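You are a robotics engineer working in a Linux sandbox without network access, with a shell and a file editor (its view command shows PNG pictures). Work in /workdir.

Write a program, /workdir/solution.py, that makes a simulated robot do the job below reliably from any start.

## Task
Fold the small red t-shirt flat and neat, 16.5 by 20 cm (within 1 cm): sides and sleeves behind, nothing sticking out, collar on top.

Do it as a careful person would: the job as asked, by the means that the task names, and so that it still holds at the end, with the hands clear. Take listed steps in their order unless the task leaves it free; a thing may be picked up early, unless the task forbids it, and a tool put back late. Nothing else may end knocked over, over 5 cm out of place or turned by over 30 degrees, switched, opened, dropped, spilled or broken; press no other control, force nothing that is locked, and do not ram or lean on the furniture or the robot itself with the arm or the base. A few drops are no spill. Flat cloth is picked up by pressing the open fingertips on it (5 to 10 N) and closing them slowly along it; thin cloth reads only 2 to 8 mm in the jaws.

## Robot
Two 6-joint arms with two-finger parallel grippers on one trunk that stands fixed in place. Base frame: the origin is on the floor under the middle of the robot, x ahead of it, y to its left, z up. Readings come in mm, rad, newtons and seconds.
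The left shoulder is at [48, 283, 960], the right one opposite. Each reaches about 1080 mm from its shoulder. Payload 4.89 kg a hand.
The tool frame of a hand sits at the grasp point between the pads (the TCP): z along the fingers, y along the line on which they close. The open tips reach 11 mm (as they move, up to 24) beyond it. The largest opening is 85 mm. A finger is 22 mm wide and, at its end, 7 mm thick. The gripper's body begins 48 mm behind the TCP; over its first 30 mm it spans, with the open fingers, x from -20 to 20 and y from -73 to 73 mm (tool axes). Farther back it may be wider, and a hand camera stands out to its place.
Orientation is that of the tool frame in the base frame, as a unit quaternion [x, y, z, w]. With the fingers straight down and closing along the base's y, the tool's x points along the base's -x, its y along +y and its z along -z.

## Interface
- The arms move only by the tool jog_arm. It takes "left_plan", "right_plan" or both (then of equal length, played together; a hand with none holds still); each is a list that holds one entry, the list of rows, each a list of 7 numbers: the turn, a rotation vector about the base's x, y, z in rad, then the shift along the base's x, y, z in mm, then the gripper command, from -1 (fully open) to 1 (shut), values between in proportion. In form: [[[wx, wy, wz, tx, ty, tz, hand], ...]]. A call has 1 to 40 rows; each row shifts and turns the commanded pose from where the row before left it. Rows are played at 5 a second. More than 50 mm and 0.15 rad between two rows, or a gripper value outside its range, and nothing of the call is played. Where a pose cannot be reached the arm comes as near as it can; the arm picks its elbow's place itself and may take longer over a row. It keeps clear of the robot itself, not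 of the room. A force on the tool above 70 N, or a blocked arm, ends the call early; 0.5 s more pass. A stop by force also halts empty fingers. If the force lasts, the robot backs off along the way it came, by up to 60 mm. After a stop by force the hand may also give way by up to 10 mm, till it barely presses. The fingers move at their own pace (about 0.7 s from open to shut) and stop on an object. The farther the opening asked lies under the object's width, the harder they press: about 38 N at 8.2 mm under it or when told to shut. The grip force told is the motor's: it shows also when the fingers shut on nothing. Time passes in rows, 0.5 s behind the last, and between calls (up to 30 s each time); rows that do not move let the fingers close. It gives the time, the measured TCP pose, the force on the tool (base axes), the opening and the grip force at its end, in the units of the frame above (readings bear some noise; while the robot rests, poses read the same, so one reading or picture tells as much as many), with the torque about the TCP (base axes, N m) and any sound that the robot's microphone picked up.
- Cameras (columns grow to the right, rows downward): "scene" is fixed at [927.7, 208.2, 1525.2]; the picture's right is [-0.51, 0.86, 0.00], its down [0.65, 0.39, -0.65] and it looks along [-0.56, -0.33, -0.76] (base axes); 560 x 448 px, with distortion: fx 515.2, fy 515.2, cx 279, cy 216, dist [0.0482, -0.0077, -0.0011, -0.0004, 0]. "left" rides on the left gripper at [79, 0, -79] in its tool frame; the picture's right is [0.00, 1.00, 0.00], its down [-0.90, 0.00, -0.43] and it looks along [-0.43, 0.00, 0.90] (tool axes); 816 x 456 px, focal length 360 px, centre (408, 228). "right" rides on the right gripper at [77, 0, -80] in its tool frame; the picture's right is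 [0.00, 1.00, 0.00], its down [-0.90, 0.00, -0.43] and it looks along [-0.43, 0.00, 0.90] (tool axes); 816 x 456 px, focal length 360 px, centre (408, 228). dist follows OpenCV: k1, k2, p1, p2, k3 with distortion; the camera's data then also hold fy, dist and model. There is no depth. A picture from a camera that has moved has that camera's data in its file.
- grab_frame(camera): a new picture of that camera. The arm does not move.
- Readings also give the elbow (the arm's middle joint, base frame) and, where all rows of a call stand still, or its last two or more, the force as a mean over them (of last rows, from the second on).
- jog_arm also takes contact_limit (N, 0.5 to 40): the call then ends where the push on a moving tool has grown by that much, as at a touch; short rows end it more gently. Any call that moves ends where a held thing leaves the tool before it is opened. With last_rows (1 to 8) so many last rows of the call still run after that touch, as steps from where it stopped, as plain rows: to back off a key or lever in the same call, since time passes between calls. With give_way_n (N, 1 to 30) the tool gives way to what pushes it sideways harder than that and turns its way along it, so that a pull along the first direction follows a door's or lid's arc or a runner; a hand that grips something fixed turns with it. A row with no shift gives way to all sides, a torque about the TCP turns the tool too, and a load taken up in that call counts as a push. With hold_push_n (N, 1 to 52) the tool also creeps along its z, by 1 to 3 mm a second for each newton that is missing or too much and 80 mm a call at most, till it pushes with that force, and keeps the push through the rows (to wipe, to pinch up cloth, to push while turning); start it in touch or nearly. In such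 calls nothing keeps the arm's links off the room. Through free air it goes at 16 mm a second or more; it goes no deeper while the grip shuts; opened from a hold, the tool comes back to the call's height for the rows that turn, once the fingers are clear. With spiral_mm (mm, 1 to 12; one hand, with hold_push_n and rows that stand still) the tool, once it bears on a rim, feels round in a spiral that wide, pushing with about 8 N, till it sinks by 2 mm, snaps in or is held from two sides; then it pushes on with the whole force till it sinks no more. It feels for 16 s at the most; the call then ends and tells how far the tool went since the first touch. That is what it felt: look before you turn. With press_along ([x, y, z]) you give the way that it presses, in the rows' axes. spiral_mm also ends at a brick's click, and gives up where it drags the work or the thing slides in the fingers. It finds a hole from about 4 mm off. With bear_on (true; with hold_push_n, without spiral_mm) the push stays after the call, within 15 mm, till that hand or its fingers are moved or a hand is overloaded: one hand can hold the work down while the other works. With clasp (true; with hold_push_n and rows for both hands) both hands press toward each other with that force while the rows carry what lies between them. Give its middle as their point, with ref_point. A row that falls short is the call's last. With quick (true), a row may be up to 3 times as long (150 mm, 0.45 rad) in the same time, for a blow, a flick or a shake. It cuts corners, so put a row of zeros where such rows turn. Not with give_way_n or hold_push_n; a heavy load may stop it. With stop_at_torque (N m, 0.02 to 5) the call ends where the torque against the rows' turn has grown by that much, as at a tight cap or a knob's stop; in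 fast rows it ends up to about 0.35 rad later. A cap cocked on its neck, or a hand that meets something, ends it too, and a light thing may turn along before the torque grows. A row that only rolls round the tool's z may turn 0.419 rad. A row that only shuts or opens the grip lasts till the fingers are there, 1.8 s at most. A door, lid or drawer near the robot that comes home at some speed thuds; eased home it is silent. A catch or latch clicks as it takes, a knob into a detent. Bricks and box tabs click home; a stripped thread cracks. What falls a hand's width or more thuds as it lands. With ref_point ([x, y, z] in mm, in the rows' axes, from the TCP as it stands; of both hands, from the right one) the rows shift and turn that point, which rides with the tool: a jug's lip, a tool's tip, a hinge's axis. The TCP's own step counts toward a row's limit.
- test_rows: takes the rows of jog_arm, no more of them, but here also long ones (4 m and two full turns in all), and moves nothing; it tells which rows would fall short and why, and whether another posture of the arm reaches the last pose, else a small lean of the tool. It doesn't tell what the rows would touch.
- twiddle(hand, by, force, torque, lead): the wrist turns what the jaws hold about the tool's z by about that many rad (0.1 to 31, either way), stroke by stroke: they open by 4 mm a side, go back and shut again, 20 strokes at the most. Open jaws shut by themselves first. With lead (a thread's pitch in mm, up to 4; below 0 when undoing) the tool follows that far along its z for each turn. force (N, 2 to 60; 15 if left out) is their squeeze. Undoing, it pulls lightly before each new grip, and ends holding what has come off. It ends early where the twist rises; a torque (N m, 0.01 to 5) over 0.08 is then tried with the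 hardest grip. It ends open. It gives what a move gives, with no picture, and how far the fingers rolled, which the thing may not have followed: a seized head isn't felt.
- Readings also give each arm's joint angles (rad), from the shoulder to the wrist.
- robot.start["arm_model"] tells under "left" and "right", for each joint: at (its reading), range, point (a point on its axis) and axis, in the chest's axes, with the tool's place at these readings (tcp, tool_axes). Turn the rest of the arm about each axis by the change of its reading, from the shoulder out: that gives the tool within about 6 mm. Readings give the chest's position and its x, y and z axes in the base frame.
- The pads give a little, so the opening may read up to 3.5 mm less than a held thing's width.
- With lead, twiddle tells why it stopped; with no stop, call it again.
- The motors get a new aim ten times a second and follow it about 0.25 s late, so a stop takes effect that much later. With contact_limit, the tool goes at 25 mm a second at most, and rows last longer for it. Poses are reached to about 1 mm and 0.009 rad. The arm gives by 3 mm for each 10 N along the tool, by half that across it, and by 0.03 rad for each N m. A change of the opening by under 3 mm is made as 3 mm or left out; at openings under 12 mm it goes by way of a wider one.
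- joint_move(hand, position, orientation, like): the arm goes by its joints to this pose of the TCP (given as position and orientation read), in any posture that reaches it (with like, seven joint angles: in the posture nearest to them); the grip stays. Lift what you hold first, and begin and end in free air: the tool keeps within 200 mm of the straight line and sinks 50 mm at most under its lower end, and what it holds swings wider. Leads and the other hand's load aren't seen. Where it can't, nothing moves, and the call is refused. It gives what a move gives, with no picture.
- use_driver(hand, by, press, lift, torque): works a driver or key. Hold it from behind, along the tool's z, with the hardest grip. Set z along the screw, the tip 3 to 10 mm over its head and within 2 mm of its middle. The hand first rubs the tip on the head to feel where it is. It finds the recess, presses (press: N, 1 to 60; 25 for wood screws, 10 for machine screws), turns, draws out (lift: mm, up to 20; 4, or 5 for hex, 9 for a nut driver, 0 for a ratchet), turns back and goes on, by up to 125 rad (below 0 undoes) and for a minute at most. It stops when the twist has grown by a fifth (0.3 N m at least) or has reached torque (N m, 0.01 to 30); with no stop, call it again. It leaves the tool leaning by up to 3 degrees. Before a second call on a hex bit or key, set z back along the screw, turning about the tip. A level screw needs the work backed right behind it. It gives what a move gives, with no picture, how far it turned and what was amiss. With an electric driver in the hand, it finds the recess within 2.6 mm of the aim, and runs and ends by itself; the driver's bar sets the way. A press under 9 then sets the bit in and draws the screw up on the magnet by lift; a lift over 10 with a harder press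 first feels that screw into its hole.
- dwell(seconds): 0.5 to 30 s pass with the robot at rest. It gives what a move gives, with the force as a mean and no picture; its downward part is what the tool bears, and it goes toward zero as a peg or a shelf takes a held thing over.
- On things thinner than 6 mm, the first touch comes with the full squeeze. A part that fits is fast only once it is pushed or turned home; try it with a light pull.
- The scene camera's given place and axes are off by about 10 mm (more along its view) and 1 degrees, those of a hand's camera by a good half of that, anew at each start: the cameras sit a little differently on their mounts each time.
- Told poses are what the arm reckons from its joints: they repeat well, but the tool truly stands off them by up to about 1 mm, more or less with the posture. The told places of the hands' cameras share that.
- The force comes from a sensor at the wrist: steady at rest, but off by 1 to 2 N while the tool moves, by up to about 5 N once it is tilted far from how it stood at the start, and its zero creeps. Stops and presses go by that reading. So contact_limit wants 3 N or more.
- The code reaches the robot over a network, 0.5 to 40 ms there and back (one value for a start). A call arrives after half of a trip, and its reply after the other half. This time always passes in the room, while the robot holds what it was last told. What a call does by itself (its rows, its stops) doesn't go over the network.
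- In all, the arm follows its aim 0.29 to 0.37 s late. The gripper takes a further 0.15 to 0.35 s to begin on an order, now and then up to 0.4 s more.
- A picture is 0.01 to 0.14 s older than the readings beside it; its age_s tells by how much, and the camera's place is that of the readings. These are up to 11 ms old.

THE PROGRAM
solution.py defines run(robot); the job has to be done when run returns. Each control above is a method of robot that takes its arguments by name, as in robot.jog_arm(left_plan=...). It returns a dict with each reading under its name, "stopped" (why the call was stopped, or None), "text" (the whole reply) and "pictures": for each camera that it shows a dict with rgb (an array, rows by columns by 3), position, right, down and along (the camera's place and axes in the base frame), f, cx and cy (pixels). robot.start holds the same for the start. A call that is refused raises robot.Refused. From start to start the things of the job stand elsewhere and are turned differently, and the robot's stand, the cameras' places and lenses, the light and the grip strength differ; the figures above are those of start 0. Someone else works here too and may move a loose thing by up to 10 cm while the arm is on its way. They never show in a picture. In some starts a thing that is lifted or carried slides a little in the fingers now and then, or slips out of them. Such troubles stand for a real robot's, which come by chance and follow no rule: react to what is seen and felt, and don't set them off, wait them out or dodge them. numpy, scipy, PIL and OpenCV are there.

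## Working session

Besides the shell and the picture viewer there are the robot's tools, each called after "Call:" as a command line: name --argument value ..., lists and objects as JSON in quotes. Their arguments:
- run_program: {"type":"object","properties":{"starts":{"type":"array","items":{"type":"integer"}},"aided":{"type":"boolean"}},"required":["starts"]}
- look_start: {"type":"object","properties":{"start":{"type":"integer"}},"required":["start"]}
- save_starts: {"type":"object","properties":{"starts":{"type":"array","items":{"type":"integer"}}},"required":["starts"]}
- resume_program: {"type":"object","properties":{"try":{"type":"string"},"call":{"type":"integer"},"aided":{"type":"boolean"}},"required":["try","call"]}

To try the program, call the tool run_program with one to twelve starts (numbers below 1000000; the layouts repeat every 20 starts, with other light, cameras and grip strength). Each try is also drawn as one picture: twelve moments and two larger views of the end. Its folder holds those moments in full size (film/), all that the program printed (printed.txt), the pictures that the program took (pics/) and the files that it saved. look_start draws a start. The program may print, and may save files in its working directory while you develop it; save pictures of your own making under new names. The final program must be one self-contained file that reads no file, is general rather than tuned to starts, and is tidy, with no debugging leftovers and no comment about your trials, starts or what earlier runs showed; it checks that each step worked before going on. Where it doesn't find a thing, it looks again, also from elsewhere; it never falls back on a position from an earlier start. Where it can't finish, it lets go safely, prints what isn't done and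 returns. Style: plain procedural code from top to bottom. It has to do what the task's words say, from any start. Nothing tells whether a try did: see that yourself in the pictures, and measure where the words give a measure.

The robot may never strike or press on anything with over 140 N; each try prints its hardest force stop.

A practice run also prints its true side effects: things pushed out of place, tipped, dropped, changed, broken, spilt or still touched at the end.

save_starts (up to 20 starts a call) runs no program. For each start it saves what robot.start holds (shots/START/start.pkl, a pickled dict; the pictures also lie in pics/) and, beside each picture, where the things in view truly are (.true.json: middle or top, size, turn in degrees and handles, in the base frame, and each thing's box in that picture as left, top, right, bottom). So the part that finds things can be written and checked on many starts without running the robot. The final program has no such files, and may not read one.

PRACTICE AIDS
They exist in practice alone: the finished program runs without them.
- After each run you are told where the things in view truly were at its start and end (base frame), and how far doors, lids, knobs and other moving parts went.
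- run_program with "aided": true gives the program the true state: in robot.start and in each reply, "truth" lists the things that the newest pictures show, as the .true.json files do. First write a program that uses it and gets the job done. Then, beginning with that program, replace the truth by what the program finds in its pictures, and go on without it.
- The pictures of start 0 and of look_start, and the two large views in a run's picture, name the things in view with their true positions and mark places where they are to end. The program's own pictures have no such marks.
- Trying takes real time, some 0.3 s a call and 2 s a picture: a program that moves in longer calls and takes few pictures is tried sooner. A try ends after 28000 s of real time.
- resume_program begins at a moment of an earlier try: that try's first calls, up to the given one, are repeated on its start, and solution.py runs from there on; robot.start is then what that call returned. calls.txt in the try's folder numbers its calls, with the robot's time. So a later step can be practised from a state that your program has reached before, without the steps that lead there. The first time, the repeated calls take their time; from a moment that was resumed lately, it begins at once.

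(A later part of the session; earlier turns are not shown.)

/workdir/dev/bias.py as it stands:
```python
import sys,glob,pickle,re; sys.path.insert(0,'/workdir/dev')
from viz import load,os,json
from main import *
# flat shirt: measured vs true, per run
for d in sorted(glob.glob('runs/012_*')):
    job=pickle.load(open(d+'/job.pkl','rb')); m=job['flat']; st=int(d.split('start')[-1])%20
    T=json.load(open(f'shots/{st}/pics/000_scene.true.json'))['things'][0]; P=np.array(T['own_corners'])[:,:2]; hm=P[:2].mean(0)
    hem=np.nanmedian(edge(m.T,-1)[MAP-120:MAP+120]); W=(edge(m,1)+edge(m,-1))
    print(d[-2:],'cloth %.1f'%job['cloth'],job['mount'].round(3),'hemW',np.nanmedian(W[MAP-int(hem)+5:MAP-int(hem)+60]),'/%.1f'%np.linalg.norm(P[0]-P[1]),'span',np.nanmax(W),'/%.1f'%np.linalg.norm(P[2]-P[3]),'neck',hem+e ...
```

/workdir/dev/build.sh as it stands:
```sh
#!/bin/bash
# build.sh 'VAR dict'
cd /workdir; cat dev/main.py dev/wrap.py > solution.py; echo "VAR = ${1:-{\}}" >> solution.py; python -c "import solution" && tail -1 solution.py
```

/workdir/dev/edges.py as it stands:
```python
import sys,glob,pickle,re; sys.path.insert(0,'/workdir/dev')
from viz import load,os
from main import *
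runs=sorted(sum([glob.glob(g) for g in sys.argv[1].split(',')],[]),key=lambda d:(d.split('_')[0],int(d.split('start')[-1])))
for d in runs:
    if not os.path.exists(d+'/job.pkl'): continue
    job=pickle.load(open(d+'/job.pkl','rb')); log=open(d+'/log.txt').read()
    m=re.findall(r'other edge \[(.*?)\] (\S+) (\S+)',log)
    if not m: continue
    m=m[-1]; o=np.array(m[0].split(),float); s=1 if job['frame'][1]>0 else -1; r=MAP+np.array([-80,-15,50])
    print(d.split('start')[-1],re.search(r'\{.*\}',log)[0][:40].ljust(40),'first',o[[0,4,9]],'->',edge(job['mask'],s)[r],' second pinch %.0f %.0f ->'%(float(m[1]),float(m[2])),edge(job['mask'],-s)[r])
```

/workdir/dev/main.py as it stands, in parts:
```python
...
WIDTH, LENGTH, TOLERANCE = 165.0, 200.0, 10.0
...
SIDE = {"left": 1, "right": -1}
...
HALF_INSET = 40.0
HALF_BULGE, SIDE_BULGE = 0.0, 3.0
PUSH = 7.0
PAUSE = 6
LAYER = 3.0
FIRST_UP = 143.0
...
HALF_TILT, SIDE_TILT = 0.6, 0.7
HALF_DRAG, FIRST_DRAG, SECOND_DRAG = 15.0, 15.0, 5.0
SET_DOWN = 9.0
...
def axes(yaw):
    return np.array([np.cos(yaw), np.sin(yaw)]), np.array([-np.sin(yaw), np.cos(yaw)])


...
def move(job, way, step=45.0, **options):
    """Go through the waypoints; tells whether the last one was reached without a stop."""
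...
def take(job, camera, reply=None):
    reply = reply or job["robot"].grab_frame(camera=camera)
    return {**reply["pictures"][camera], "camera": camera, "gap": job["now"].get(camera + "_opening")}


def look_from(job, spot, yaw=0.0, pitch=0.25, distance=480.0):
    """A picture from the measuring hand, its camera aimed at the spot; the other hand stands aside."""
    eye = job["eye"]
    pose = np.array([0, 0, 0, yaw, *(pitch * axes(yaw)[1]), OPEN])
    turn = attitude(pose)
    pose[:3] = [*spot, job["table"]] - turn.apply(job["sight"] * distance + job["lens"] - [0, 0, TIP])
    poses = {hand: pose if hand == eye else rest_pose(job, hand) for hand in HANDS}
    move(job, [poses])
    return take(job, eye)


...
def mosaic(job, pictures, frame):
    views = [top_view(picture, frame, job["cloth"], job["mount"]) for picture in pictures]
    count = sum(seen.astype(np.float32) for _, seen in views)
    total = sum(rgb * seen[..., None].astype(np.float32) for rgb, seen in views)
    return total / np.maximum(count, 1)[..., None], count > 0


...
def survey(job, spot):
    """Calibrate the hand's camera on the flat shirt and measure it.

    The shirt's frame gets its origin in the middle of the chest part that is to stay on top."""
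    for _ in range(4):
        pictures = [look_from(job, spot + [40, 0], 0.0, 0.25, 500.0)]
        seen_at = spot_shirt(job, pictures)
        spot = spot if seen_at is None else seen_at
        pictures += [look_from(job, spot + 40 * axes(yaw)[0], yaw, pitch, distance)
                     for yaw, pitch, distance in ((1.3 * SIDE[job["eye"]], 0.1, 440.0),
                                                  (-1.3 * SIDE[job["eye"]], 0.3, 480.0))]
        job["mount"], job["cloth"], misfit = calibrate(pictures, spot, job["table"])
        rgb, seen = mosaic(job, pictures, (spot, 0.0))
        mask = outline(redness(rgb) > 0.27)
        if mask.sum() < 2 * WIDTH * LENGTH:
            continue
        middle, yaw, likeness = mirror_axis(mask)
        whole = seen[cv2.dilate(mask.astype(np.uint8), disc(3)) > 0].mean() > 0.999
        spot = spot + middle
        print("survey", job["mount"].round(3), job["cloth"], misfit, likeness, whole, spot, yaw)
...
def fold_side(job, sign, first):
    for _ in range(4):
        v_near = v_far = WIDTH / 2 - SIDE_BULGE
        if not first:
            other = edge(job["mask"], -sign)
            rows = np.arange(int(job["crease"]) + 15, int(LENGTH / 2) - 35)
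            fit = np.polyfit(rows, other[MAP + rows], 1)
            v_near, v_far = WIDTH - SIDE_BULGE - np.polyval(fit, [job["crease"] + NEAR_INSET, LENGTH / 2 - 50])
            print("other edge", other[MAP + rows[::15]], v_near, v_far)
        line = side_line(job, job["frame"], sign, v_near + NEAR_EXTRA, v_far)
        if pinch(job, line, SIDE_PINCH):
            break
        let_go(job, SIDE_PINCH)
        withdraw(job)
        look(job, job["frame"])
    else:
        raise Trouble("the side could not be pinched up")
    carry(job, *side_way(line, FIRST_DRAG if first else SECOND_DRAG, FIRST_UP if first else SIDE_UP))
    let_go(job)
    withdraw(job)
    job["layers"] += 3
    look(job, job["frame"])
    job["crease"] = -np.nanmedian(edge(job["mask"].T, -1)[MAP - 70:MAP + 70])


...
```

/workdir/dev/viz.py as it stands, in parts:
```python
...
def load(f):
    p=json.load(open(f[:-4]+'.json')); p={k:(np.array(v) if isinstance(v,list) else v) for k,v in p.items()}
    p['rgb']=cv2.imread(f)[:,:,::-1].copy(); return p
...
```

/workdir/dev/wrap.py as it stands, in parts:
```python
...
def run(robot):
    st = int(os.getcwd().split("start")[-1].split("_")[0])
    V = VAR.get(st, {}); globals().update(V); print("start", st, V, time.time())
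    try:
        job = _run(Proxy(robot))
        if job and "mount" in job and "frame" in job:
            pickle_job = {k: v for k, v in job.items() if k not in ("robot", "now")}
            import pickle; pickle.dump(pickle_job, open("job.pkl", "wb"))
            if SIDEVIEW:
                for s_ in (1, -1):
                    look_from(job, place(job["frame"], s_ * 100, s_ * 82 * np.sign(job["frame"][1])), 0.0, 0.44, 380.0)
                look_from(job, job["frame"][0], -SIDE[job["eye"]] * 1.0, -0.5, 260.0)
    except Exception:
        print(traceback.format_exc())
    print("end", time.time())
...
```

```bash
cd /workdir; grep -h "survey" runs/012_*/log.txt | cut -c1-110; grep "#[1-6] " runs/012_start69/log.txt | cut -c1-200; for i in runs/012_start69/pics/00[1-9]_*.json; do echo $i; cat $i | tr -d '\n ' | cut -c1-400; echo; done; python - <<'EOF'
import sys; sys.path.insert(0,'/workdir/dev')
from viz import *
import glob
ims=[]
for d in ['012_start69','012_start70']:
    fs=sorted(glob.glob(f'/workdir/runs/{d}/pics/*left.png')+glob.glob(f'/workdir/runs/{d}/pics/*right.png'))[2:5]
    ims.append(np.hstack([cv2.resize(cv2.imread(f),None,fx=.56,fy=.56,interpolation=cv2.INTER_AREA) for f in fs]))
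cv2.imwrite('/workdir/pics/t.png',np.vstack(ims))
EOF
```

```text
survey [ 1.8  -0.34  3.45  0.   -0.   -0.  ] 745.7134582673067 0.0 0.99000394 True [588.69 -98.39] 3.100327553
survey [ 2.42  2.53 -8.51 -0.    0.   -0.01] 747.3810080773471 0.0 0.98982584 True [466.76 -40.96] 0.038397243
survey [-5.74 -2.49 -1.56 -0.01 -0.    0.01] 743.2790302963407 0.0 0.990252 True [483.49  58.61] 0.24958208303
survey [ 4.57  2.95  3.23 -0.    0.    0.01] 744.4272136818781 0.0 0.99013937 True [483.45  38.87] 0.141371669
survey [ 3.23 -5.12 11.04 -0.01  0.   -0.01] 741.7748019491188 2.605138982638275e-05 0.99034584 True [490.58  
survey [-2.17 -4.11 -4.74 -0.    0.    0.02] 748.7882990723242 0.0 0.9899693 True [482.09   7.49] -0.085521133
survey [ 3.16  2.05 -8.9  -0.01  0.01 -0.  ] 745.1835933036798 0.0 0.9899795 True [541.45  94.93] 0.4223696789
survey [ 1.47  2.28 -0.67  0.01 -0.   -0.01] 747.2741781336248 0.0 0.9898602 True [493.42 -11.42] -0.052359877
survey [-5.43  0.38  4.95 -0.    0.02 -0.02] 761.0710269266654 0.0008117903805026845 0.9895227 True [474.86 -6
survey [ -0.93  -4.86 -14.78  -0.     0.    -0.01] 755.4916818347539 0.0 0.9899871 True [547.19 119.27] 0.0174
survey [-2.38 -0.74 16.76 -0.01 -0.   -0.  ] 735.5761732499659 0.0 0.98997283 True [ 554.14 -101.33] -0.129154
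survey [-0.25  3.4   2.34  0.01 -0.   -0.  ] 753.3777766637961 0.0 0.9901149 True [544.59 123.67] 0.2007128639
   #1 jog 6 {} t=1.9 real 2  ([450.1, 339.9, 1014.0], [0.6, -0.2, -0.5], 85.1) ([477.7, -62.4, 1144.3], [-0.2, -0.2, -0.8], 85.1)
   #2 grab_frame {'camera': 'right'} [{'centre': [480.0, -66.0, 742.0], 'top_z': 749.0, 'neck': [659.0, -49.0, 742.0]}]
   #3 jog 10 {} t=4.6 real 3  ([450.3, 339.9, 1013.9], [-0.2, -0.1, -0.5], 85.1) ([453.7, -24.5, 1078.2], [-0.4, -0.1, -0.1], 85.1)
   #4 grab_frame {'camera': 'right'} [{'centre': [480.0, -66.0, 742.0], 'top_z': 749.0, 'neck': [659.0, -49.0, 742.0]}]
   #5 jog 19 {} t=9.1 real 4  ([450.5, 340.0, 1013.9], [-1.1, -1.1, -0.8], 85.1) ([468.6, -43.7, 1127.1], [0.7, -0.3, -1.5], 85.1)
   #6 grab_frame {'camera': 'right'} [{'centre': [480.0, -66.0, 742.0], 'top_z': 749.0, 'neck': [659.0, -49.0, 742.0]}]
runs/012_start69/pics/002_right.json
{"position":[423.5,-62.2,1240.1],"right":[-0.0009,1.0,-0.0043],"down":[0.981,0.0017,0.194],"along":[0.194,-0.004,-0.981],"f":360.0,"cx":408.0,"cy":228.0,"age_s":0.131}

runs/012_start69/pics/004_right.json
{"position":[436.0,41.5,1164.8],"right":[0.9646,0.2639,0.0052],"down":[0.2465,-0.9078,0.3392],"along":[0.0942,-0.3259,-0.9406],"f":360.0,"cx":408.0,"cy":228.0,"age_s":0.116}

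runs/012_start69/pics/007_right.json
{"position":[455.9,-91.9,1225.4],"right":[-0.9635,0.2677,-0.0046],"down":[0.2642,0.9536,0.1439],"along":[0.0429,0.1373,-0.9896],"f":360.0,"cx":408.0,"cy":228.0,"age_s":0.138}
```

View /workdir/pics/t.png

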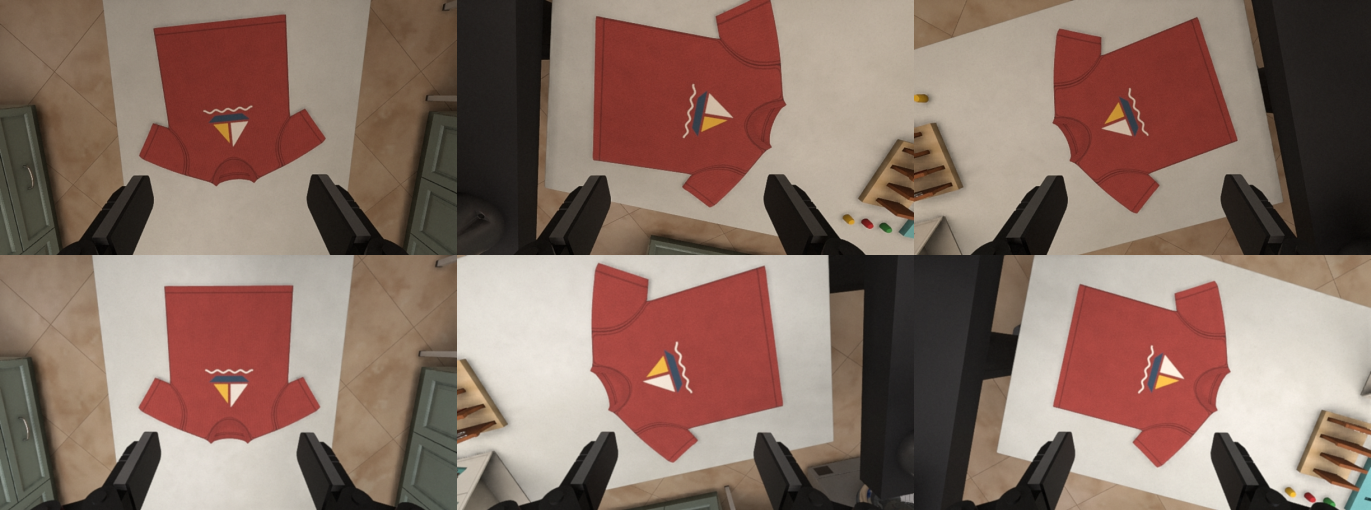

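```bash
cd /workdir; python - <<'EOF'
s=open('dev/main.py').read()
s=s.replace('''    move(job, [poses])
    return take(job, eye)''','''    move(job, [poses] * 3)
    return take(job, eye)''')
s=s.replace('''        pictures += [look_from(job, spot + 40 * axes(yaw)[0], yaw, pitch, distance)
                     for yaw, pitch, distance in ((1.3 * SIDE[job["eye"]], 0.1, 440.0),
                                                  (-1.3 * SIDE[job["eye"]], 0.3, 480.0))]
''','''        side = SIDE[job["eye"]]
        pictures += [look_from(job, spot + [60, 200 * side], 0.0, 0.4, 440.0),
                     look_from(job, spot + 40 * axes(1.4 * side)[0], 1.4 * side, 0.2, 340.0),
                     look_from(job, spot + 40 * axes(-1.4 * side)[0], -1.4 * side, 0.4, 480.0)]
''')
s=s.replace("v_near, v_far = WIDTH - SIDE_BULGE - np.polyval","v_near, v_far = WIDTH - SECOND_BULGE - np.polyval")
s=s.replace('PUSH = 7.0\n','PUSH = 7.0\nSECOND_BULGE = 9.0\n')
s=s.replace("HALF_BULGE, SIDE_BULGE = 0.0, 3.0","HALF_BULGE, SIDE_BULGE = 0.0, 1.5")
s=s.replace("HALF_DRAG, FIRST_DRAG, SECOND_DRAG = 15.0, 15.0, 5.0","HALF_DRAG, FIRST_DRAG, SECOND_DRAG = 15.0, 15.0, 15.0")
s=s.replace("PAUSE = 6","PAUSE = 8")
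open('dev/main.py','w').write(s)
w=open('dev/wrap.py').read()
w=w.replace('''            import pickle; pickle''','''            import pickle; pickle''')
open('dev/wrap.py','w').write(w)
EOF
dev/build.sh '{**{s:dict(SIDE_IN=170.) for s in (84,89,90,92)},**{s:dict(SIDE_IN=170.,SECOND_DRAG=22.,SECOND_BULGE=14.,SIDE_BULGE=5.) for s in (82,85,94,97)}}'
```

```text
VAR = {**{s:dict(SIDE_IN=170.) for s in (84,89,90,92)},**{s:dict(SIDE_IN=170.,SECOND_DRAG=22.,SECOND_BULGE=14.,SIDE_BULGE=5.) for s in (82,85,94,97)}}
```

Call:
run_program --starts '[80,81,82,83,84,85,86,87,89,90,92,94]' --aided true

```text
start 80: the program ran to its end; ended at 117 s after 47 calls; force stops 0; side effects: none; picture: runs/013_start80/film.png
truly, at the start (base frame, mm): small red t-shirt middle [567.0, 31.0, 742.0], its own corners (two of the hem, then the upper outer ends) [[333.0, 132.0, 742.0], [401.0, -162.0, 742.0], [717.0, -171.0, 743.0], [613.0, 278.0, 743.0]], the middle of its top edge [742.0, 71.0, 742.0], 100% lying open
truly, at the end (base frame, mm): small red t-shirt middle [539.0, 19.0, 754.0], its own corners (two of the hem, then the upper outer ends) [[599.0, 87.0, 742.0], [606.0, 58.0, 741.0], [532.0, 51.0, 756.0], [561.0, 10.0, 741.0]], the middle of its top edge [607.0, 85.0, 750.0], 27% lying open

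start 81: the program ran to its end; ended at 126 s after 47 calls; force stops 0; side effects: none; picture: runs/013_start81/film.png
truly, at the start (base frame, mm): small red t-shirt middle [596.0, -98.0, 742.0], its own corners (two of the hem, then the upper outer ends) [[390.0, 52.0, 742.0], [391.0, -249.0, 742.0], [697.0, -328.0, 743.0], [696.0, 132.0, 743.0]], the middle of its top edge [776.0, -98.0, 742.0], 100% lying open
truly, at the end (base frame, mm): small red t-shirt middle [566.0, -86.0, 753.0], its own corners (two of the hem, then the upper outer ends) [[643.0, -145.0, 743.0], [627.0, -159.0, 743.0], [586.0, -72.0, 741.0], [553.0, -113.0, 752.0]], the middle of its top edge [636.0, -152.0, 756.0], 27% lying open

start 82: the program ran to its end; ended at 124 s after 47 calls; force stops 0; side effects: none; picture: runs/013_start82/film.png
truly, at the start (base frame, mm): small red t-shirt middle [473.0, -41.0, 742.0], its own corners (two of the hem, then the upper outer ends) [[264.0, 104.0, 742.0], [272.0, -197.0, 742.0], [580.0, -268.0, 743.0], [567.0, 192.0, 743.0]], the middle of its top edge [653.0, -36.0, 742.0], 100% lying open; yellow gumdrop middle [950.0, -185.0, 750.0], turned 0.0 degrees
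truly, at the end (base frame, mm): small red t-shirt middle [444.0, -28.0, 753.0], its own corners (two of the hem, then the upper outer ends) [[520.0, -85.0, 742.0], [497.0, -107.0, 741.0], [483.0, -11.0, 741.0], [427.0, -73.0, 748.0]], the middle of its top edge [518.0, -87.0, 750.0], 27% lying open

start 83: the program ran to its end; ended at 131 s after 47 calls; force stops 0; side effects: none; picture: runs/013_start83/film.png
truly, at the start (base frame, mm): small red t-shirt middle [489.0, 60.0, 742.0], its own corners (two of the hem, then the upper outer ends) [[252.0, 154.0, 742.0], [329.0, -138.0, 742.0], [645.0, -137.0, 743.0], [528.0, 308.0, 743.0]], the middle of its top edge [663.0, 106.0, 742.0], 100% lying open
truly, at the end (base frame, mm): small red t-shirt middle [461.0, 49.0, 753.0], its own corners (two of the hem, then the upper outer ends) [[517.0, 124.0, 741.0], [528.0, 99.0, 741.0], [462.0, 66.0, 753.0], [476.0, 42.0, 741.0]], the middle of its top edge [531.0, 115.0, 754.0], 27% lying open

start 84: the program ran to its end; ended at 121 s after 47 calls; force stops 0; side effects: none; picture: runs/013_start84/film.png
truly, at the start (base frame, mm): small red t-shirt middle [488.0, 40.0, 742.0], its own corners (two of the hem, then the upper outer ends) [[262.0, 157.0, 742.0], [308.0, -140.0, 742.0], [622.0, -173.0, 743.0], [553.0, 282.0, 743.0]], the middle of its top edge [666.0, 67.0, 742.0], 100% lying open; yellow gumdrop middle [950.0, -185.0, 750.0], turned 0.0 degrees; red gumdrop middle [1005.0, -185.0, 750.0], turned 0.0 degrees; gingerbread side middle [1010.0, -108.0, 775.0], turned 0.0 degrees; gingerbread side middle [1010.0, -63.0, 775.0], turned 0.0 degrees; door gable middle [1010.0, -19.0, 792.0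], turned 0.0 degrees
truly, at the end (base frame, mm): small red t-shirt middle [462.0, 31.0, 754.0], its own corners (two of the hem, then the upper outer ends) [[524.0, 102.0, 742.0], [533.0, 87.0, 743.0], [447.0, 70.0, 749.0], [476.0, 22.0, 741.0]], the middle of its top edge [534.0, 96.0, 755.0], 28% lying open

start 85: the program ran to its end; ended at 127 s after 47 calls; force stops 0; side effects: none; picture: runs/013_start85/film.png
truly, at the start (base frame, mm): small red t-shirt middle [496.0, 41.0, 742.0], its own corners (two of the hem, then the upper outer ends) [[277.0, 171.0, 742.0], [307.0, -129.0, 742.0], [619.0, -178.0, 743.0], [573.0, 280.0, 743.0]], the middle of its top edge [675.0, 59.0, 742.0], 100% lying open; yellow gumdrop middle [950.0, -185.0, 750.0], turned 0.0 degrees; red gumdrop middle [1005.0, -185.0, 750.0], turned 0.0 degrees; gingerbread side middle [1010.0, -108.0, 775.0], turned 0.0 degrees
truly, at the end (base frame, mm): small red t-shirt middle [472.0, 25.0, 753.0], its own corners (two of the hem, then the upper outer ends) [[531.0, 103.0, 742.0], [523.0, 81.0, 749.0], [447.0, 72.0, 750.0], [496.0, 12.0, 741.0]], the middle of its top edge [543.0, 90.0, 756.0], 26% lying open

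start 86: the program ran to its end; ended at 121 s after 47 calls; force stops 0; side effects: none; picture: runs/013_start86/film.png
truly, at the start (base frame, mm): small red t-shirt middle [487.0, 10.0, 742.0], its own corners (two of the hem, then the upper outer ends) [[294.0, 176.0, 742.0], [271.0, -125.0, 742.0], [570.0, -228.0, 743.0], [605.0, 231.0, 743.0]], the middle of its top edge [666.0, -4.0, 742.0], 100% lying open
truly, at the end (base frame, mm): small red t-shirt middle [454.0, 17.0, 753.0], its own corners (two of the hem, then the upper outer ends) [[535.0, -41.0, 742.0], [515.0, -47.0, 746.0], [486.0, 41.0, 741.0], [455.0, -1.0, 757.0]], the middle of its top edge [527.0, -45.0, 752.0], 27% lying open

start 87: the program ran to its end; ended at 124 s after 47 calls; force stops 0; side effects: none; picture: runs/013_start87/film.png
truly, at the start (base frame, mm): small red t-shirt middle [547.0, 98.0, 742.0], its own corners (two of the hem, then the upper outer ends) [[299.0, 151.0, 742.0], [422.0, -124.0, 742.0], [734.0, -71.0, 743.0], [545.0, 349.0, 743.0]], the middle of its top edge [712.0, 172.0, 742.0], 100% lying open; yellow gumdrop middle [1000.0, -85.0, 750.0], turned 0.0 degrees
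truly, at the end (base frame, mm): small red t-shirt middle [516.0, 84.0, 753.0], its own corners (two of the hem, then the upper outer ends) [[580.0, 158.0, 742.0], [585.0, 128.0, 741.0], [510.0, 96.0, 764.0], [527.0, 80.0, 741.0]], the middle of its top edge [587.0, 150.0, 757.0], 27% lying open

start 89: the program ran to its end; ended at 122 s after 47 calls; force stops 0; side effects: none; picture: runs/013_start89/film.png
truly, at the start (base frame, mm): small red t-shirt middle [480.0, -66.0, 742.0], its own corners (two of the hem, then the upper outer ends) [[262.0, 65.0, 742.0], [290.0, -234.0, 742.0], [602.0, -285.0, 743.0], [559.0, 173.0, 743.0]], the middle of its top edge [659.0, -49.0, 742.0], 100% lying open
truly, at the end (base frame, mm): small red t-shirt middle [449.0, -59.0, 753.0], its own corners (two of the hem, then the upper outer ends) [[538.0, -105.0, 742.0], [499.0, -130.0, 741.0], [476.0, -62.0, 741.0], [452.0, -90.0, 755.0]], the middle of its top edge [521.0, -122.0, 755.0], 29% lying open

start 90: the program ran to its end; ended at 123 s after 47 calls; force stops 0; side effects: none; picture: runs/013_start90/film.png
truly, at the start (base frame, mm): small red t-shirt middle [552.0, 120.0, 742.0], its own corners (two of the hem, then the upper outer ends) [[346.0, 269.0, 742.0], [348.0, -32.0, 742.0], [655.0, -110.0, 743.0], [651.0, 351.0, 743.0]], the middle of its top edge [732.0, 121.0, 742.0], 100% lying open
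truly, at the end (base frame, mm): small red t-shirt middle [523.0, 107.0, 753.0], its own corners (two of the hem, then the upper outer ends) [[579.0, 178.0, 742.0], [596.0, 139.0, 742.0], [512.0, 149.0, 749.0], [540.0, 98.0, 741.0]], the middle of its top edge [592.0, 172.0, 749.0], 28% lying open

start 92: the program ran to its end; ended at 128 s after 47 calls; force stops 0; side effects: none; picture: runs/013_start92/film.png
truly, at the start (base frame, mm): small red t-shirt middle [559.0, -101.0, 742.0], its own corners (two of the hem, then the upper outer ends) [[376.0, 76.0, 742.0], [336.0, -223.0, 742.0], [628.0, -342.0, 743.0], [689.0, 114.0, 743.0]], the middle of its top edge [737.0, -124.0, 742.0], 100% lying open
truly, at the end (base frame, mm): small red t-shirt middle [530.0, -91.0, 753.0], its own corners (two of the hem, then the upper outer ends) [[624.0, -138.0, 742.0], [581.0, -165.0, 741.0], [556.0, -92.0, 741.0], [517.0, -123.0, 749.0]], the middle of its top edge [604.0, -151.0, 752.0], 28% lying open

start 94: the program ran to its end; ended at 70 s after 32 calls; force stops 0; side effects: none; picture: runs/013_start94/film.png
truly, at the start (base frame, mm): small red t-shirt middle [550.0, 126.0, 742.0], its own corners (two of the hem, then the upper outer ends) [[319.0, 233.0, 742.0], [379.0, -62.0, 742.0], [694.0, -80.0, 743.0], [603.0, 371.0, 743.0]], the middle of its top edge [726.0, 161.0, 742.0], 100% lying open
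truly, at the end (base frame, mm): small red t-shirt middle [550.0, 126.0, 742.0], its own corners (two of the hem, then the upper outer ends) [[319.0, 233.0, 742.0], [379.0, -62.0, 742.0], [694.0, -80.0, 743.0], [603.0, 371.0, 743.0]], the middle of its top edge [726.0, 161.0, 742.0], 100% lying open
```

```bash
cd /workdir; SV=0 python dev/fin.py "runs/013_*" | sed 's/SECOND_//g;s/SIDE_//g'; python dev/edges.py "runs/013_*" | cut -c1-3,44-; sed -i "s/runs\/012_\*/'+sys.argv[1]+'/; s/glob.glob('')/glob.glob(sys.argv[1])/" dev/bias.py; sed -i "s/    job=pickle.load/    if not os.path.exists(d+'\/job.pkl'): continue\n    job=pickle.load/" dev/bias.py; python dev/bias.py "runs/013_*" | sed 's/\[.*\]//'; grep -h "survey\|Not done" runs/013_*/log.txt | cut -c1-130;  grep -h "moved\|crease" runs/013_*/log.txt | tr '\n' ' '
```

```text
80 {} own 164x200 f0.91 hull 168x202 f0.90 med 161 T 778.0 [[77, 6, 2], [62, -20, 1], [4, 27, 16], [-4, -22, 1], [82, -2, 10]]
81 {} own 165x203 f0.91 hull 168x200 f0.91 med 161 T 774.0 [[87, 13, 3], [85, -9, 3], [-5, 25, 1], [0, -28, 12], [87, 3, 16]]
82 {'IN': 170.0, 'DRAG': 22.0, 'BULGE': 14.0, 'BULGE': 5.0} own 162x202 f0.90 hull 167x203 f0.89 med 158 T 772.0 [[88, 2, 2], [85, -30, 1], [11, 34, 1], [10, -50, 8], [87, -1, 10]]
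83 {} own 166x198 f0.93 hull 170x198 f0.92 med 164 T 776.0 [[81, 14, 1], [71, -11, 1], [1, 13, 13], [-6, -14, 1], [84, -2, 14]]
84 {'IN': 170.0} own 167x202 f0.92 hull 170x204 f0.91 med 166 T 773.0 [[80, 9, 2], [76, -8, 3], [3, 39, 9], [-10, -16, 1], [83, -3, 15]]
85 {'IN': 170.0, 'DRAG': 22.0, 'BULGE': 14.0, 'BULGE': 5.0} own 161x201 f0.91 hull 160x203 f0.93 med 157 T 771.0 [[86, 16, 2], [65, 5, 9], [4, 52, 10], [-3, -26, 1], [85, -2, 16]]
86 {} own 161x203 f0.91 hull 165x201 f0.92 med 159 T 775.0 [[89, 10, 2], [78, -7, 6], [-2, 38, 1], [3, -14, 17], [86, 2, 12]]
87 {} own 164x204 f0.92 hull 168x202 f0.92 med 162 T 776.0 [[88, 5, 2], [70, -19, 1], [-5, 12, 24], [-5, -12, 1], [87, -5, 17]]
89 {'IN': 170.0} own 183x198 f0.89 hull 179x207 f0.88 med 173 T 774.0 [[88, 24, 2], [76, -21, 1], [13, 13, 1], [15, -23, 15], [87, 0, 15]]
90 {'IN': 170.0} own 172x199 f0.91 hull 176x202 f0.90 med 168 T 773.0 [[79, 12, 2], [64, -27, 2], [11, 39, 9], [-5, -17, 1], [84, -1, 9]]
92 {'IN': 170.0} own 173x200 f0.91 hull 176x200 f0.90 med 168 T 777.0 [[91, 22, 2], [77, -27, 1], [10, 10, 1], [1, -39, 9], [85, -1, 12]]
runs/013_start94 no job
80  first [77.5 76.5 76.5] -> [78.5 77.5 76.5]  second pinch 79 79 -> [80.5 83.5 84.5]
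81  first [78.5 77.5 80.5] -> [77.5 77.5 78.5]  second pinch 78 77 -> [79.5 82.5 83.5]
82  first [74.5 78.5 76.5] -> [76.5 82.5 86.5]  second pinch 74 73 -> [73.5 74.5 74.5]
83  first [78.5 79.5 81.5] -> [80.5 82.5 83.5]  second pinch 78 75 -> [76.5 79.5 80.5]
84  first [78.5 80.5 83.5] -> [82.5 83.5 84.5]  second pinch 78 72 -> [81.5 82.5 78.5]
85  first [73.5 75.5 80.5] -> [78.5 78.5 80.5]  second pinch 78 70 -> [81.5 76.5 73.5]
86  first [82.5 82.5 80.5] -> [80.5 81.5 80.5]  second pinch 72 76 -> [73.5 76.5 79.5]
87  first [78.5 78.5 79.5] -> [79.5 79.5 81.5]  second pinch 78 76 -> [79.5 81.5 80.5]
89  first [82.5 78.5 74.5] -> [91.5 93.5 82.5]  second pinch 74 82 -> [80.5 85.5 86.5]
90  first [80.5 81.5 83.5] -> [80.5 83.5 85.5]  second pinch 76 72 -> [78.5 81.5 84.5]
92  first [77.5 78.5 74.5] -> [85.5 89.5 84.5]  second pinch 76 81 -> [79.5 80.5 83.5]
80 cloth 744.1  hemW 298.0 /301.8 span 474.0 /460.9 neck 384.0 /384.7 L 398.0
81 cloth 745.9  hemW 299.0 /301.0 span 475.0 /460.0 neck 386.0 /385.5 L 400.0
82 cloth 738.5  hemW 298.0 /301.1 span 474.0 /460.2 neck 384.0 /385.1 L 398.0
83 cloth 749.8  hemW 299.0 /302.0 span 473.0 /460.1 neck 384.0 /385.2 L 398.0
84 cloth 746.3  hemW 299.0 /300.5 span 475.0 /460.2 neck 385.0 /385.5 L 399.0
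85 cloth 743.3  hemW 299.0 /301.5 span 475.0 /460.3 neck 385.0 /384.9 L 399.0
86 cloth 745.9  hemW 299.0 /300.9 span 474.0 /460.3 neck 384.0 /384.6 L 399.0
87 cloth 744.5  hemW 299.0 /301.3 span 475.0 /460.6 neck 384.0 /385.6 L 399.0
89 cloth 742.4  hemW 299.0 /300.3 span 473.0 /460.0 neck 383.0 /384.6 L 397.0
90 cloth 747.4  hemW 298.0 /301.0 span 473.0 /461.0 neck 383.0 /385.0 L 397.0
92 cloth 743.7  hemW 298.0 /301.7 span 474.0 /460.1 neck 384.0 /384.3 L 398.0
survey [-0.91  3.96 -9.66  0.    0.01 -0.  ] 744.1097468005277 0.00010473106208751916 0.98994637 True [562.57  29.44] 0.2268928027
survey [  0.97   3.03 -13.17  -0.01   0.01  -0.01] 745.9415731463412 0.00010411892854464351 0.99001265 True [590.4  -98.05] 0.0034
survey [ 0.44  6.61 10.88 -0.    0.    0.01] 738.547141523536 8.417646115416615e-05 0.9901308 True [466.78 -41.07] 0.0279252680319
survey [ -1.64  -2.73 -12.12  -0.     0.01   0.01] 749.7726021746848 0.00010439671665801316 0.9903154 True [483.44  58.89] 0.25481
survey [ 4.93 -1.71  4.    0.01 -0.    0.  ] 746.257509110846 0.00014834418665870863 0.9902068 True [482.98  39.33] 0.150098315671
survey [ 1.71 -2.16  3.12 -0.   -0.   -0.01] 743.3022714115118 0.0001872451892858693 0.9904999 True [489.61  40.95] 0.099483767363
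survey [-0.76 -2.19 -7.19 -0.01  0.   -0.  ] 745.9217411649413 0.00022903928593098532 0.9902341 True [480.18   9.9 ] -0.0785398163
survey [ 5.32 -0.92 -6.44 -0.01  0.   -0.01] 744.4711916590436 4.113983042676146e-05 0.9902097 True [541.97  95.19] 0.422369678982
survey [-3.82 -5.04 -2.43  0.    0.    0.  ] 742.44545009036 0.00018911813899871304 0.9901424 True [473.49 -65.7 ] 0.0942477796076
survey [-1.81  7.59 -5.5  -0.    0.01  0.  ] 747.3681070069649 0.00010491289033537536 0.9899874 True [546.41 119.79] 0.00523598775
survey [-4.18  0.55  9.77 -0.    0.01  0.01] 743.7237537984937 0.00010708415208091278 0.9897805 True [556.28 -99.82] -0.1326450231
survey [ 8.54 11.34  3.38 -0.    0.    0.01] 746.0077743369192 8.367040495250357e-05 0.9869994 False [544.23 126.2 ] 0.19547687622
survey [ 8.23 11.33 -0.25 -0.    0.    0.01] 749.8195660868486 8.392369500293404e-05 0.9875074 False [544.35 125.84] 0.19547687622
survey [ 8.45 10.95  2.49 -0.    0.    0.01] 746.914057842886 0.00010443741522619185 0.9883275 False [544.54 126.02] 0.19547687622
survey [ 8.48 10.6   1.94 -0.01  0.    0.01] 747.1033030610806 0.00010435468854201825 0.98727506 False [544.24 126.16] 0.193731546
Not done: the shirt could not be measured; it may not lie open and flat
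moved? 0 crease -97.5 101.5 moved? 0 moved? 0 moved? 0 crease -98.5 102.5 moved? 0 moved? 0 moved? 0 crease -97.5 101.5 moved? 0 moved? 0 moved? 0 crease -98.5 101.5 moved? 0 moved? 0 moved? 0 crease -98.5 101.5 moved? 0 moved? 0 moved? 0 crease -99.5 101.5 moved? 0 moved? 0 moved? 0 crease -98.5 102.5 moved? 0 moved? 0 moved? 0 crease -98.5 102.5 moved? 0 moved? 0 moved? 0 crease -97.5 101.5 moved? 0 moved? 0 moved? 0 crease -96.5 102.5 moved? 0 moved? 0 moved? 0 crease -95.5 101.5 moved? 0 moved? 0 
```

View /workdir/pics/t.png

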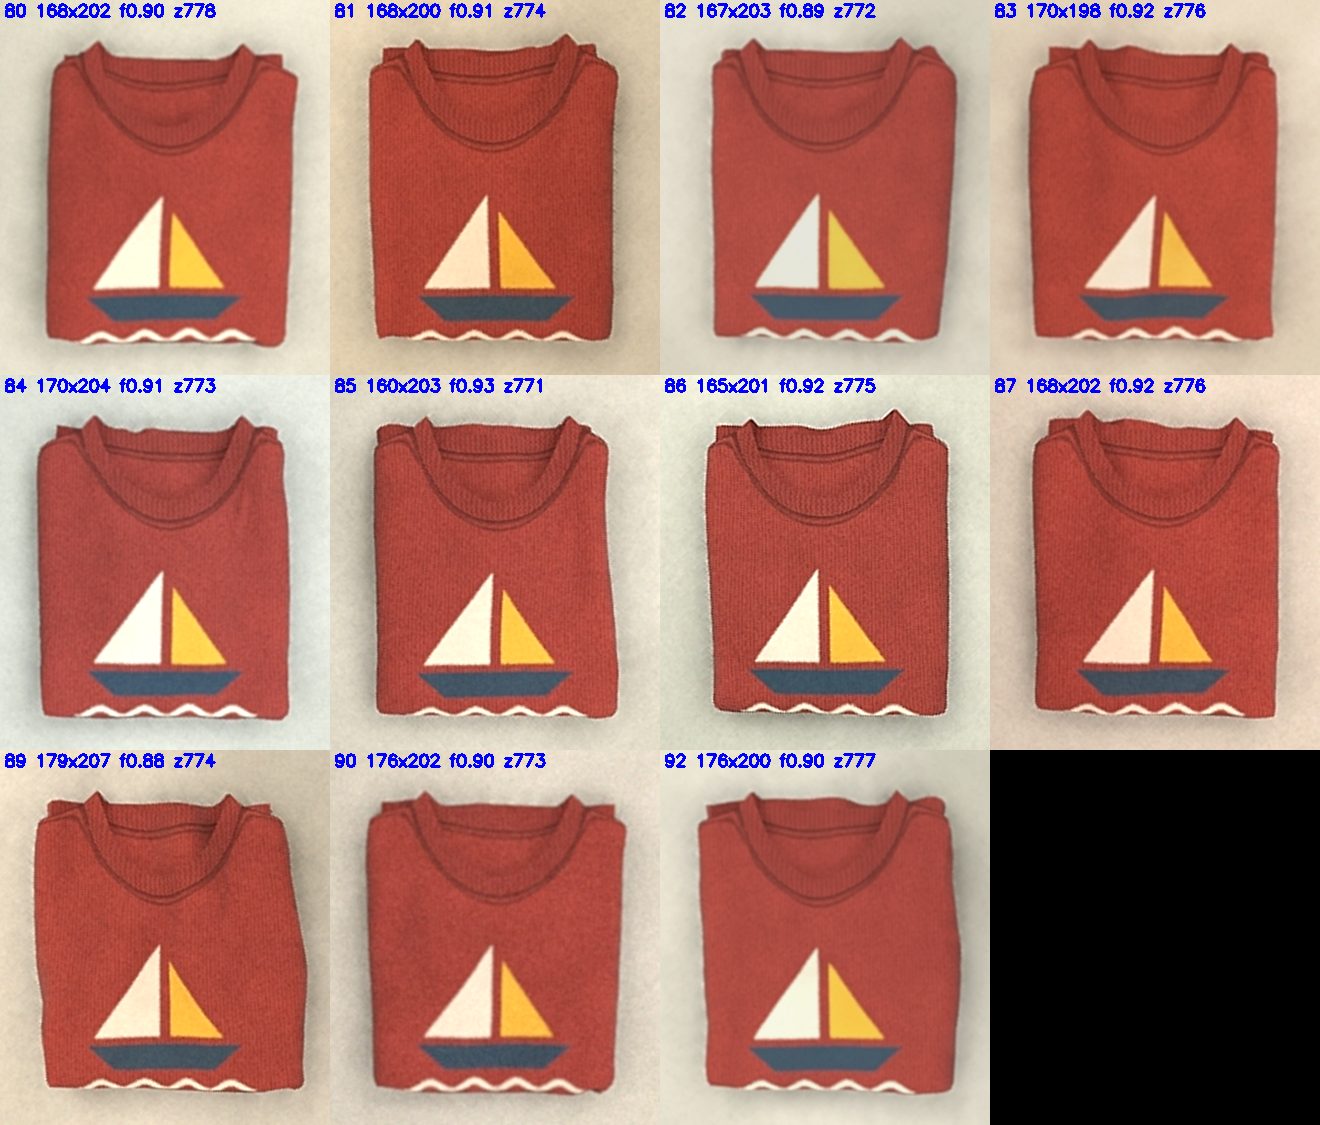

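```bash
cd /workdir; python - <<'EOF'
import sys; sys.path.insert(0,'/workdir/dev')
from viz import load; from main import *
import glob
d='013_start94'
fs=sorted(glob.glob(f'/workdir/runs/{d}/pics/*left.png')+glob.glob(f'/workdir/runs/{d}/pics/*right.png'))[2:6]
ps=[{**load(f),'camera':'left','gap':85} for f in fs]
job=dict(mount=np.array([8.5,11.3,3.4,0,0,.01]),cloth=746.)
rgb,seen=mosaic(job,ps,(np.array([550,126.]),0.))
ims=[cv2.resize(cv2.imread(f),(573,320),interpolation=cv2.INTER_AREA) for f in fs]
cv2.imwrite('/workdir/pics/t.png',np.hstack([np.vstack(ims[:2]),np.vstack(ims[2:]),rgb[:640,:640,::-1].astype(np.uint8)]))
EOF
```

```text
(no output)
```

View /workdir/pics/t.png

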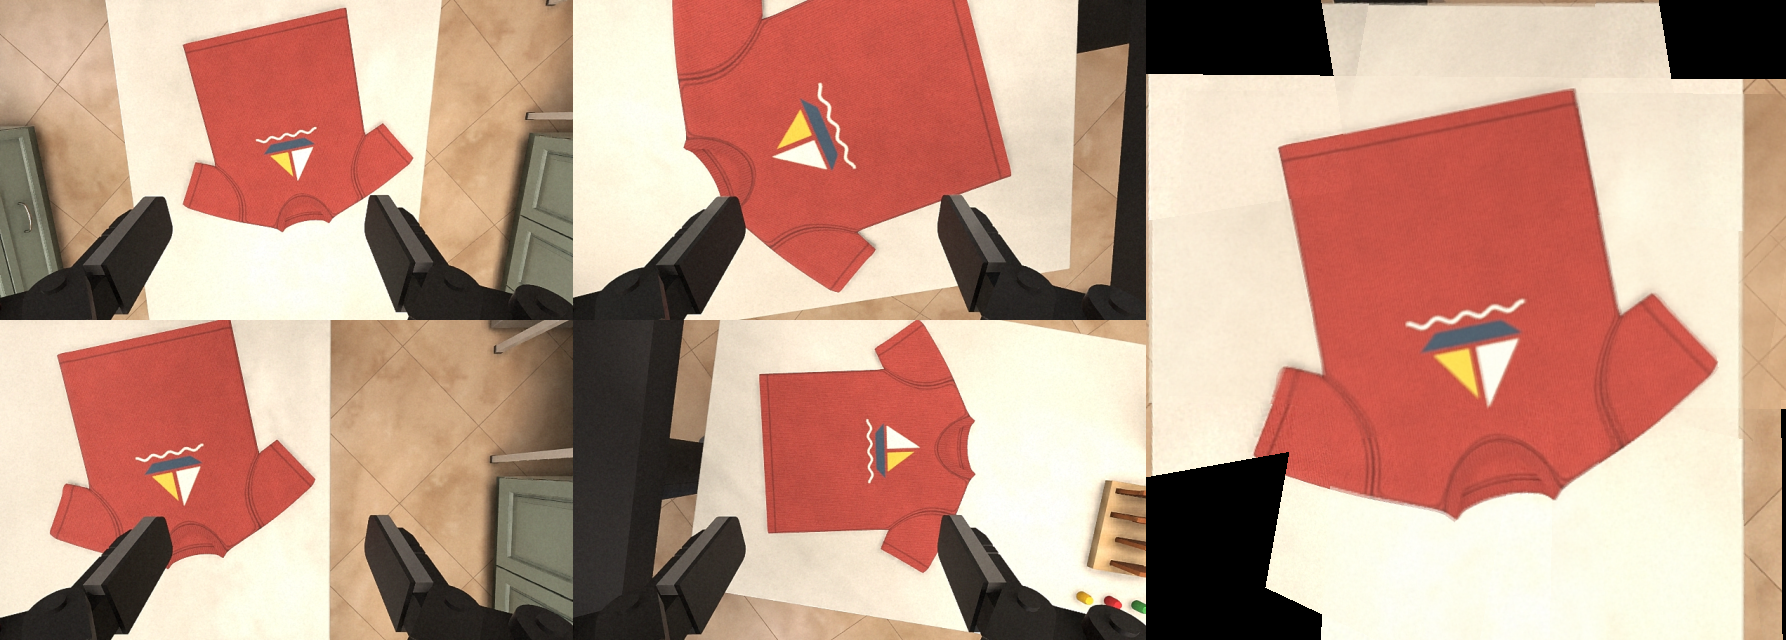

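```bash
cd /workdir; grep -l " test " runs/01[0-3]_*/log.txt; grep -h "!!" runs/01[1-3]_*/log.txt | cut -c1-160 | sort | uniq -c | head; grep -h "^pinch" runs/01[1-3]_*/log.txt | awk '{print $3,$4}' | tr -d '[],' | paste - - - | awk '{for(i=1;i<=6;i++){if(NR==1||$i<mn[i])mn[i]=$i; if($i>mx[i])mx[i]=$i}} END{for(i=1;i<=6;i++)print mn[i],mx[i]}'; python - <<'EOF'
import sys; sys.path.insert(0,'/workdir/dev')
from viz import load; from main import *
import glob
rows=[]
for d in ['013_start80','013_start81']:
    fs=sorted(glob.glob(f'/workdir/runs/{d}/pics/*left.png')+glob.glob(f'/workdir/runs/{d}/pics/*right.png'))[2:]
    rows.append(np.hstack([cv2.resize(cv2.imread(fs[i]),(453,253),interpolation=cv2.INTER_AREA) for i in (4,6,8)]))
cv2.imwrite('/workdir/pics/t.png',np.vstack(rows))
EOF
```

```text
3.5 5.3
3.5 5.5
4.4 8.1
6.4 8.2
5.3 8.2
6.4 8.1
```

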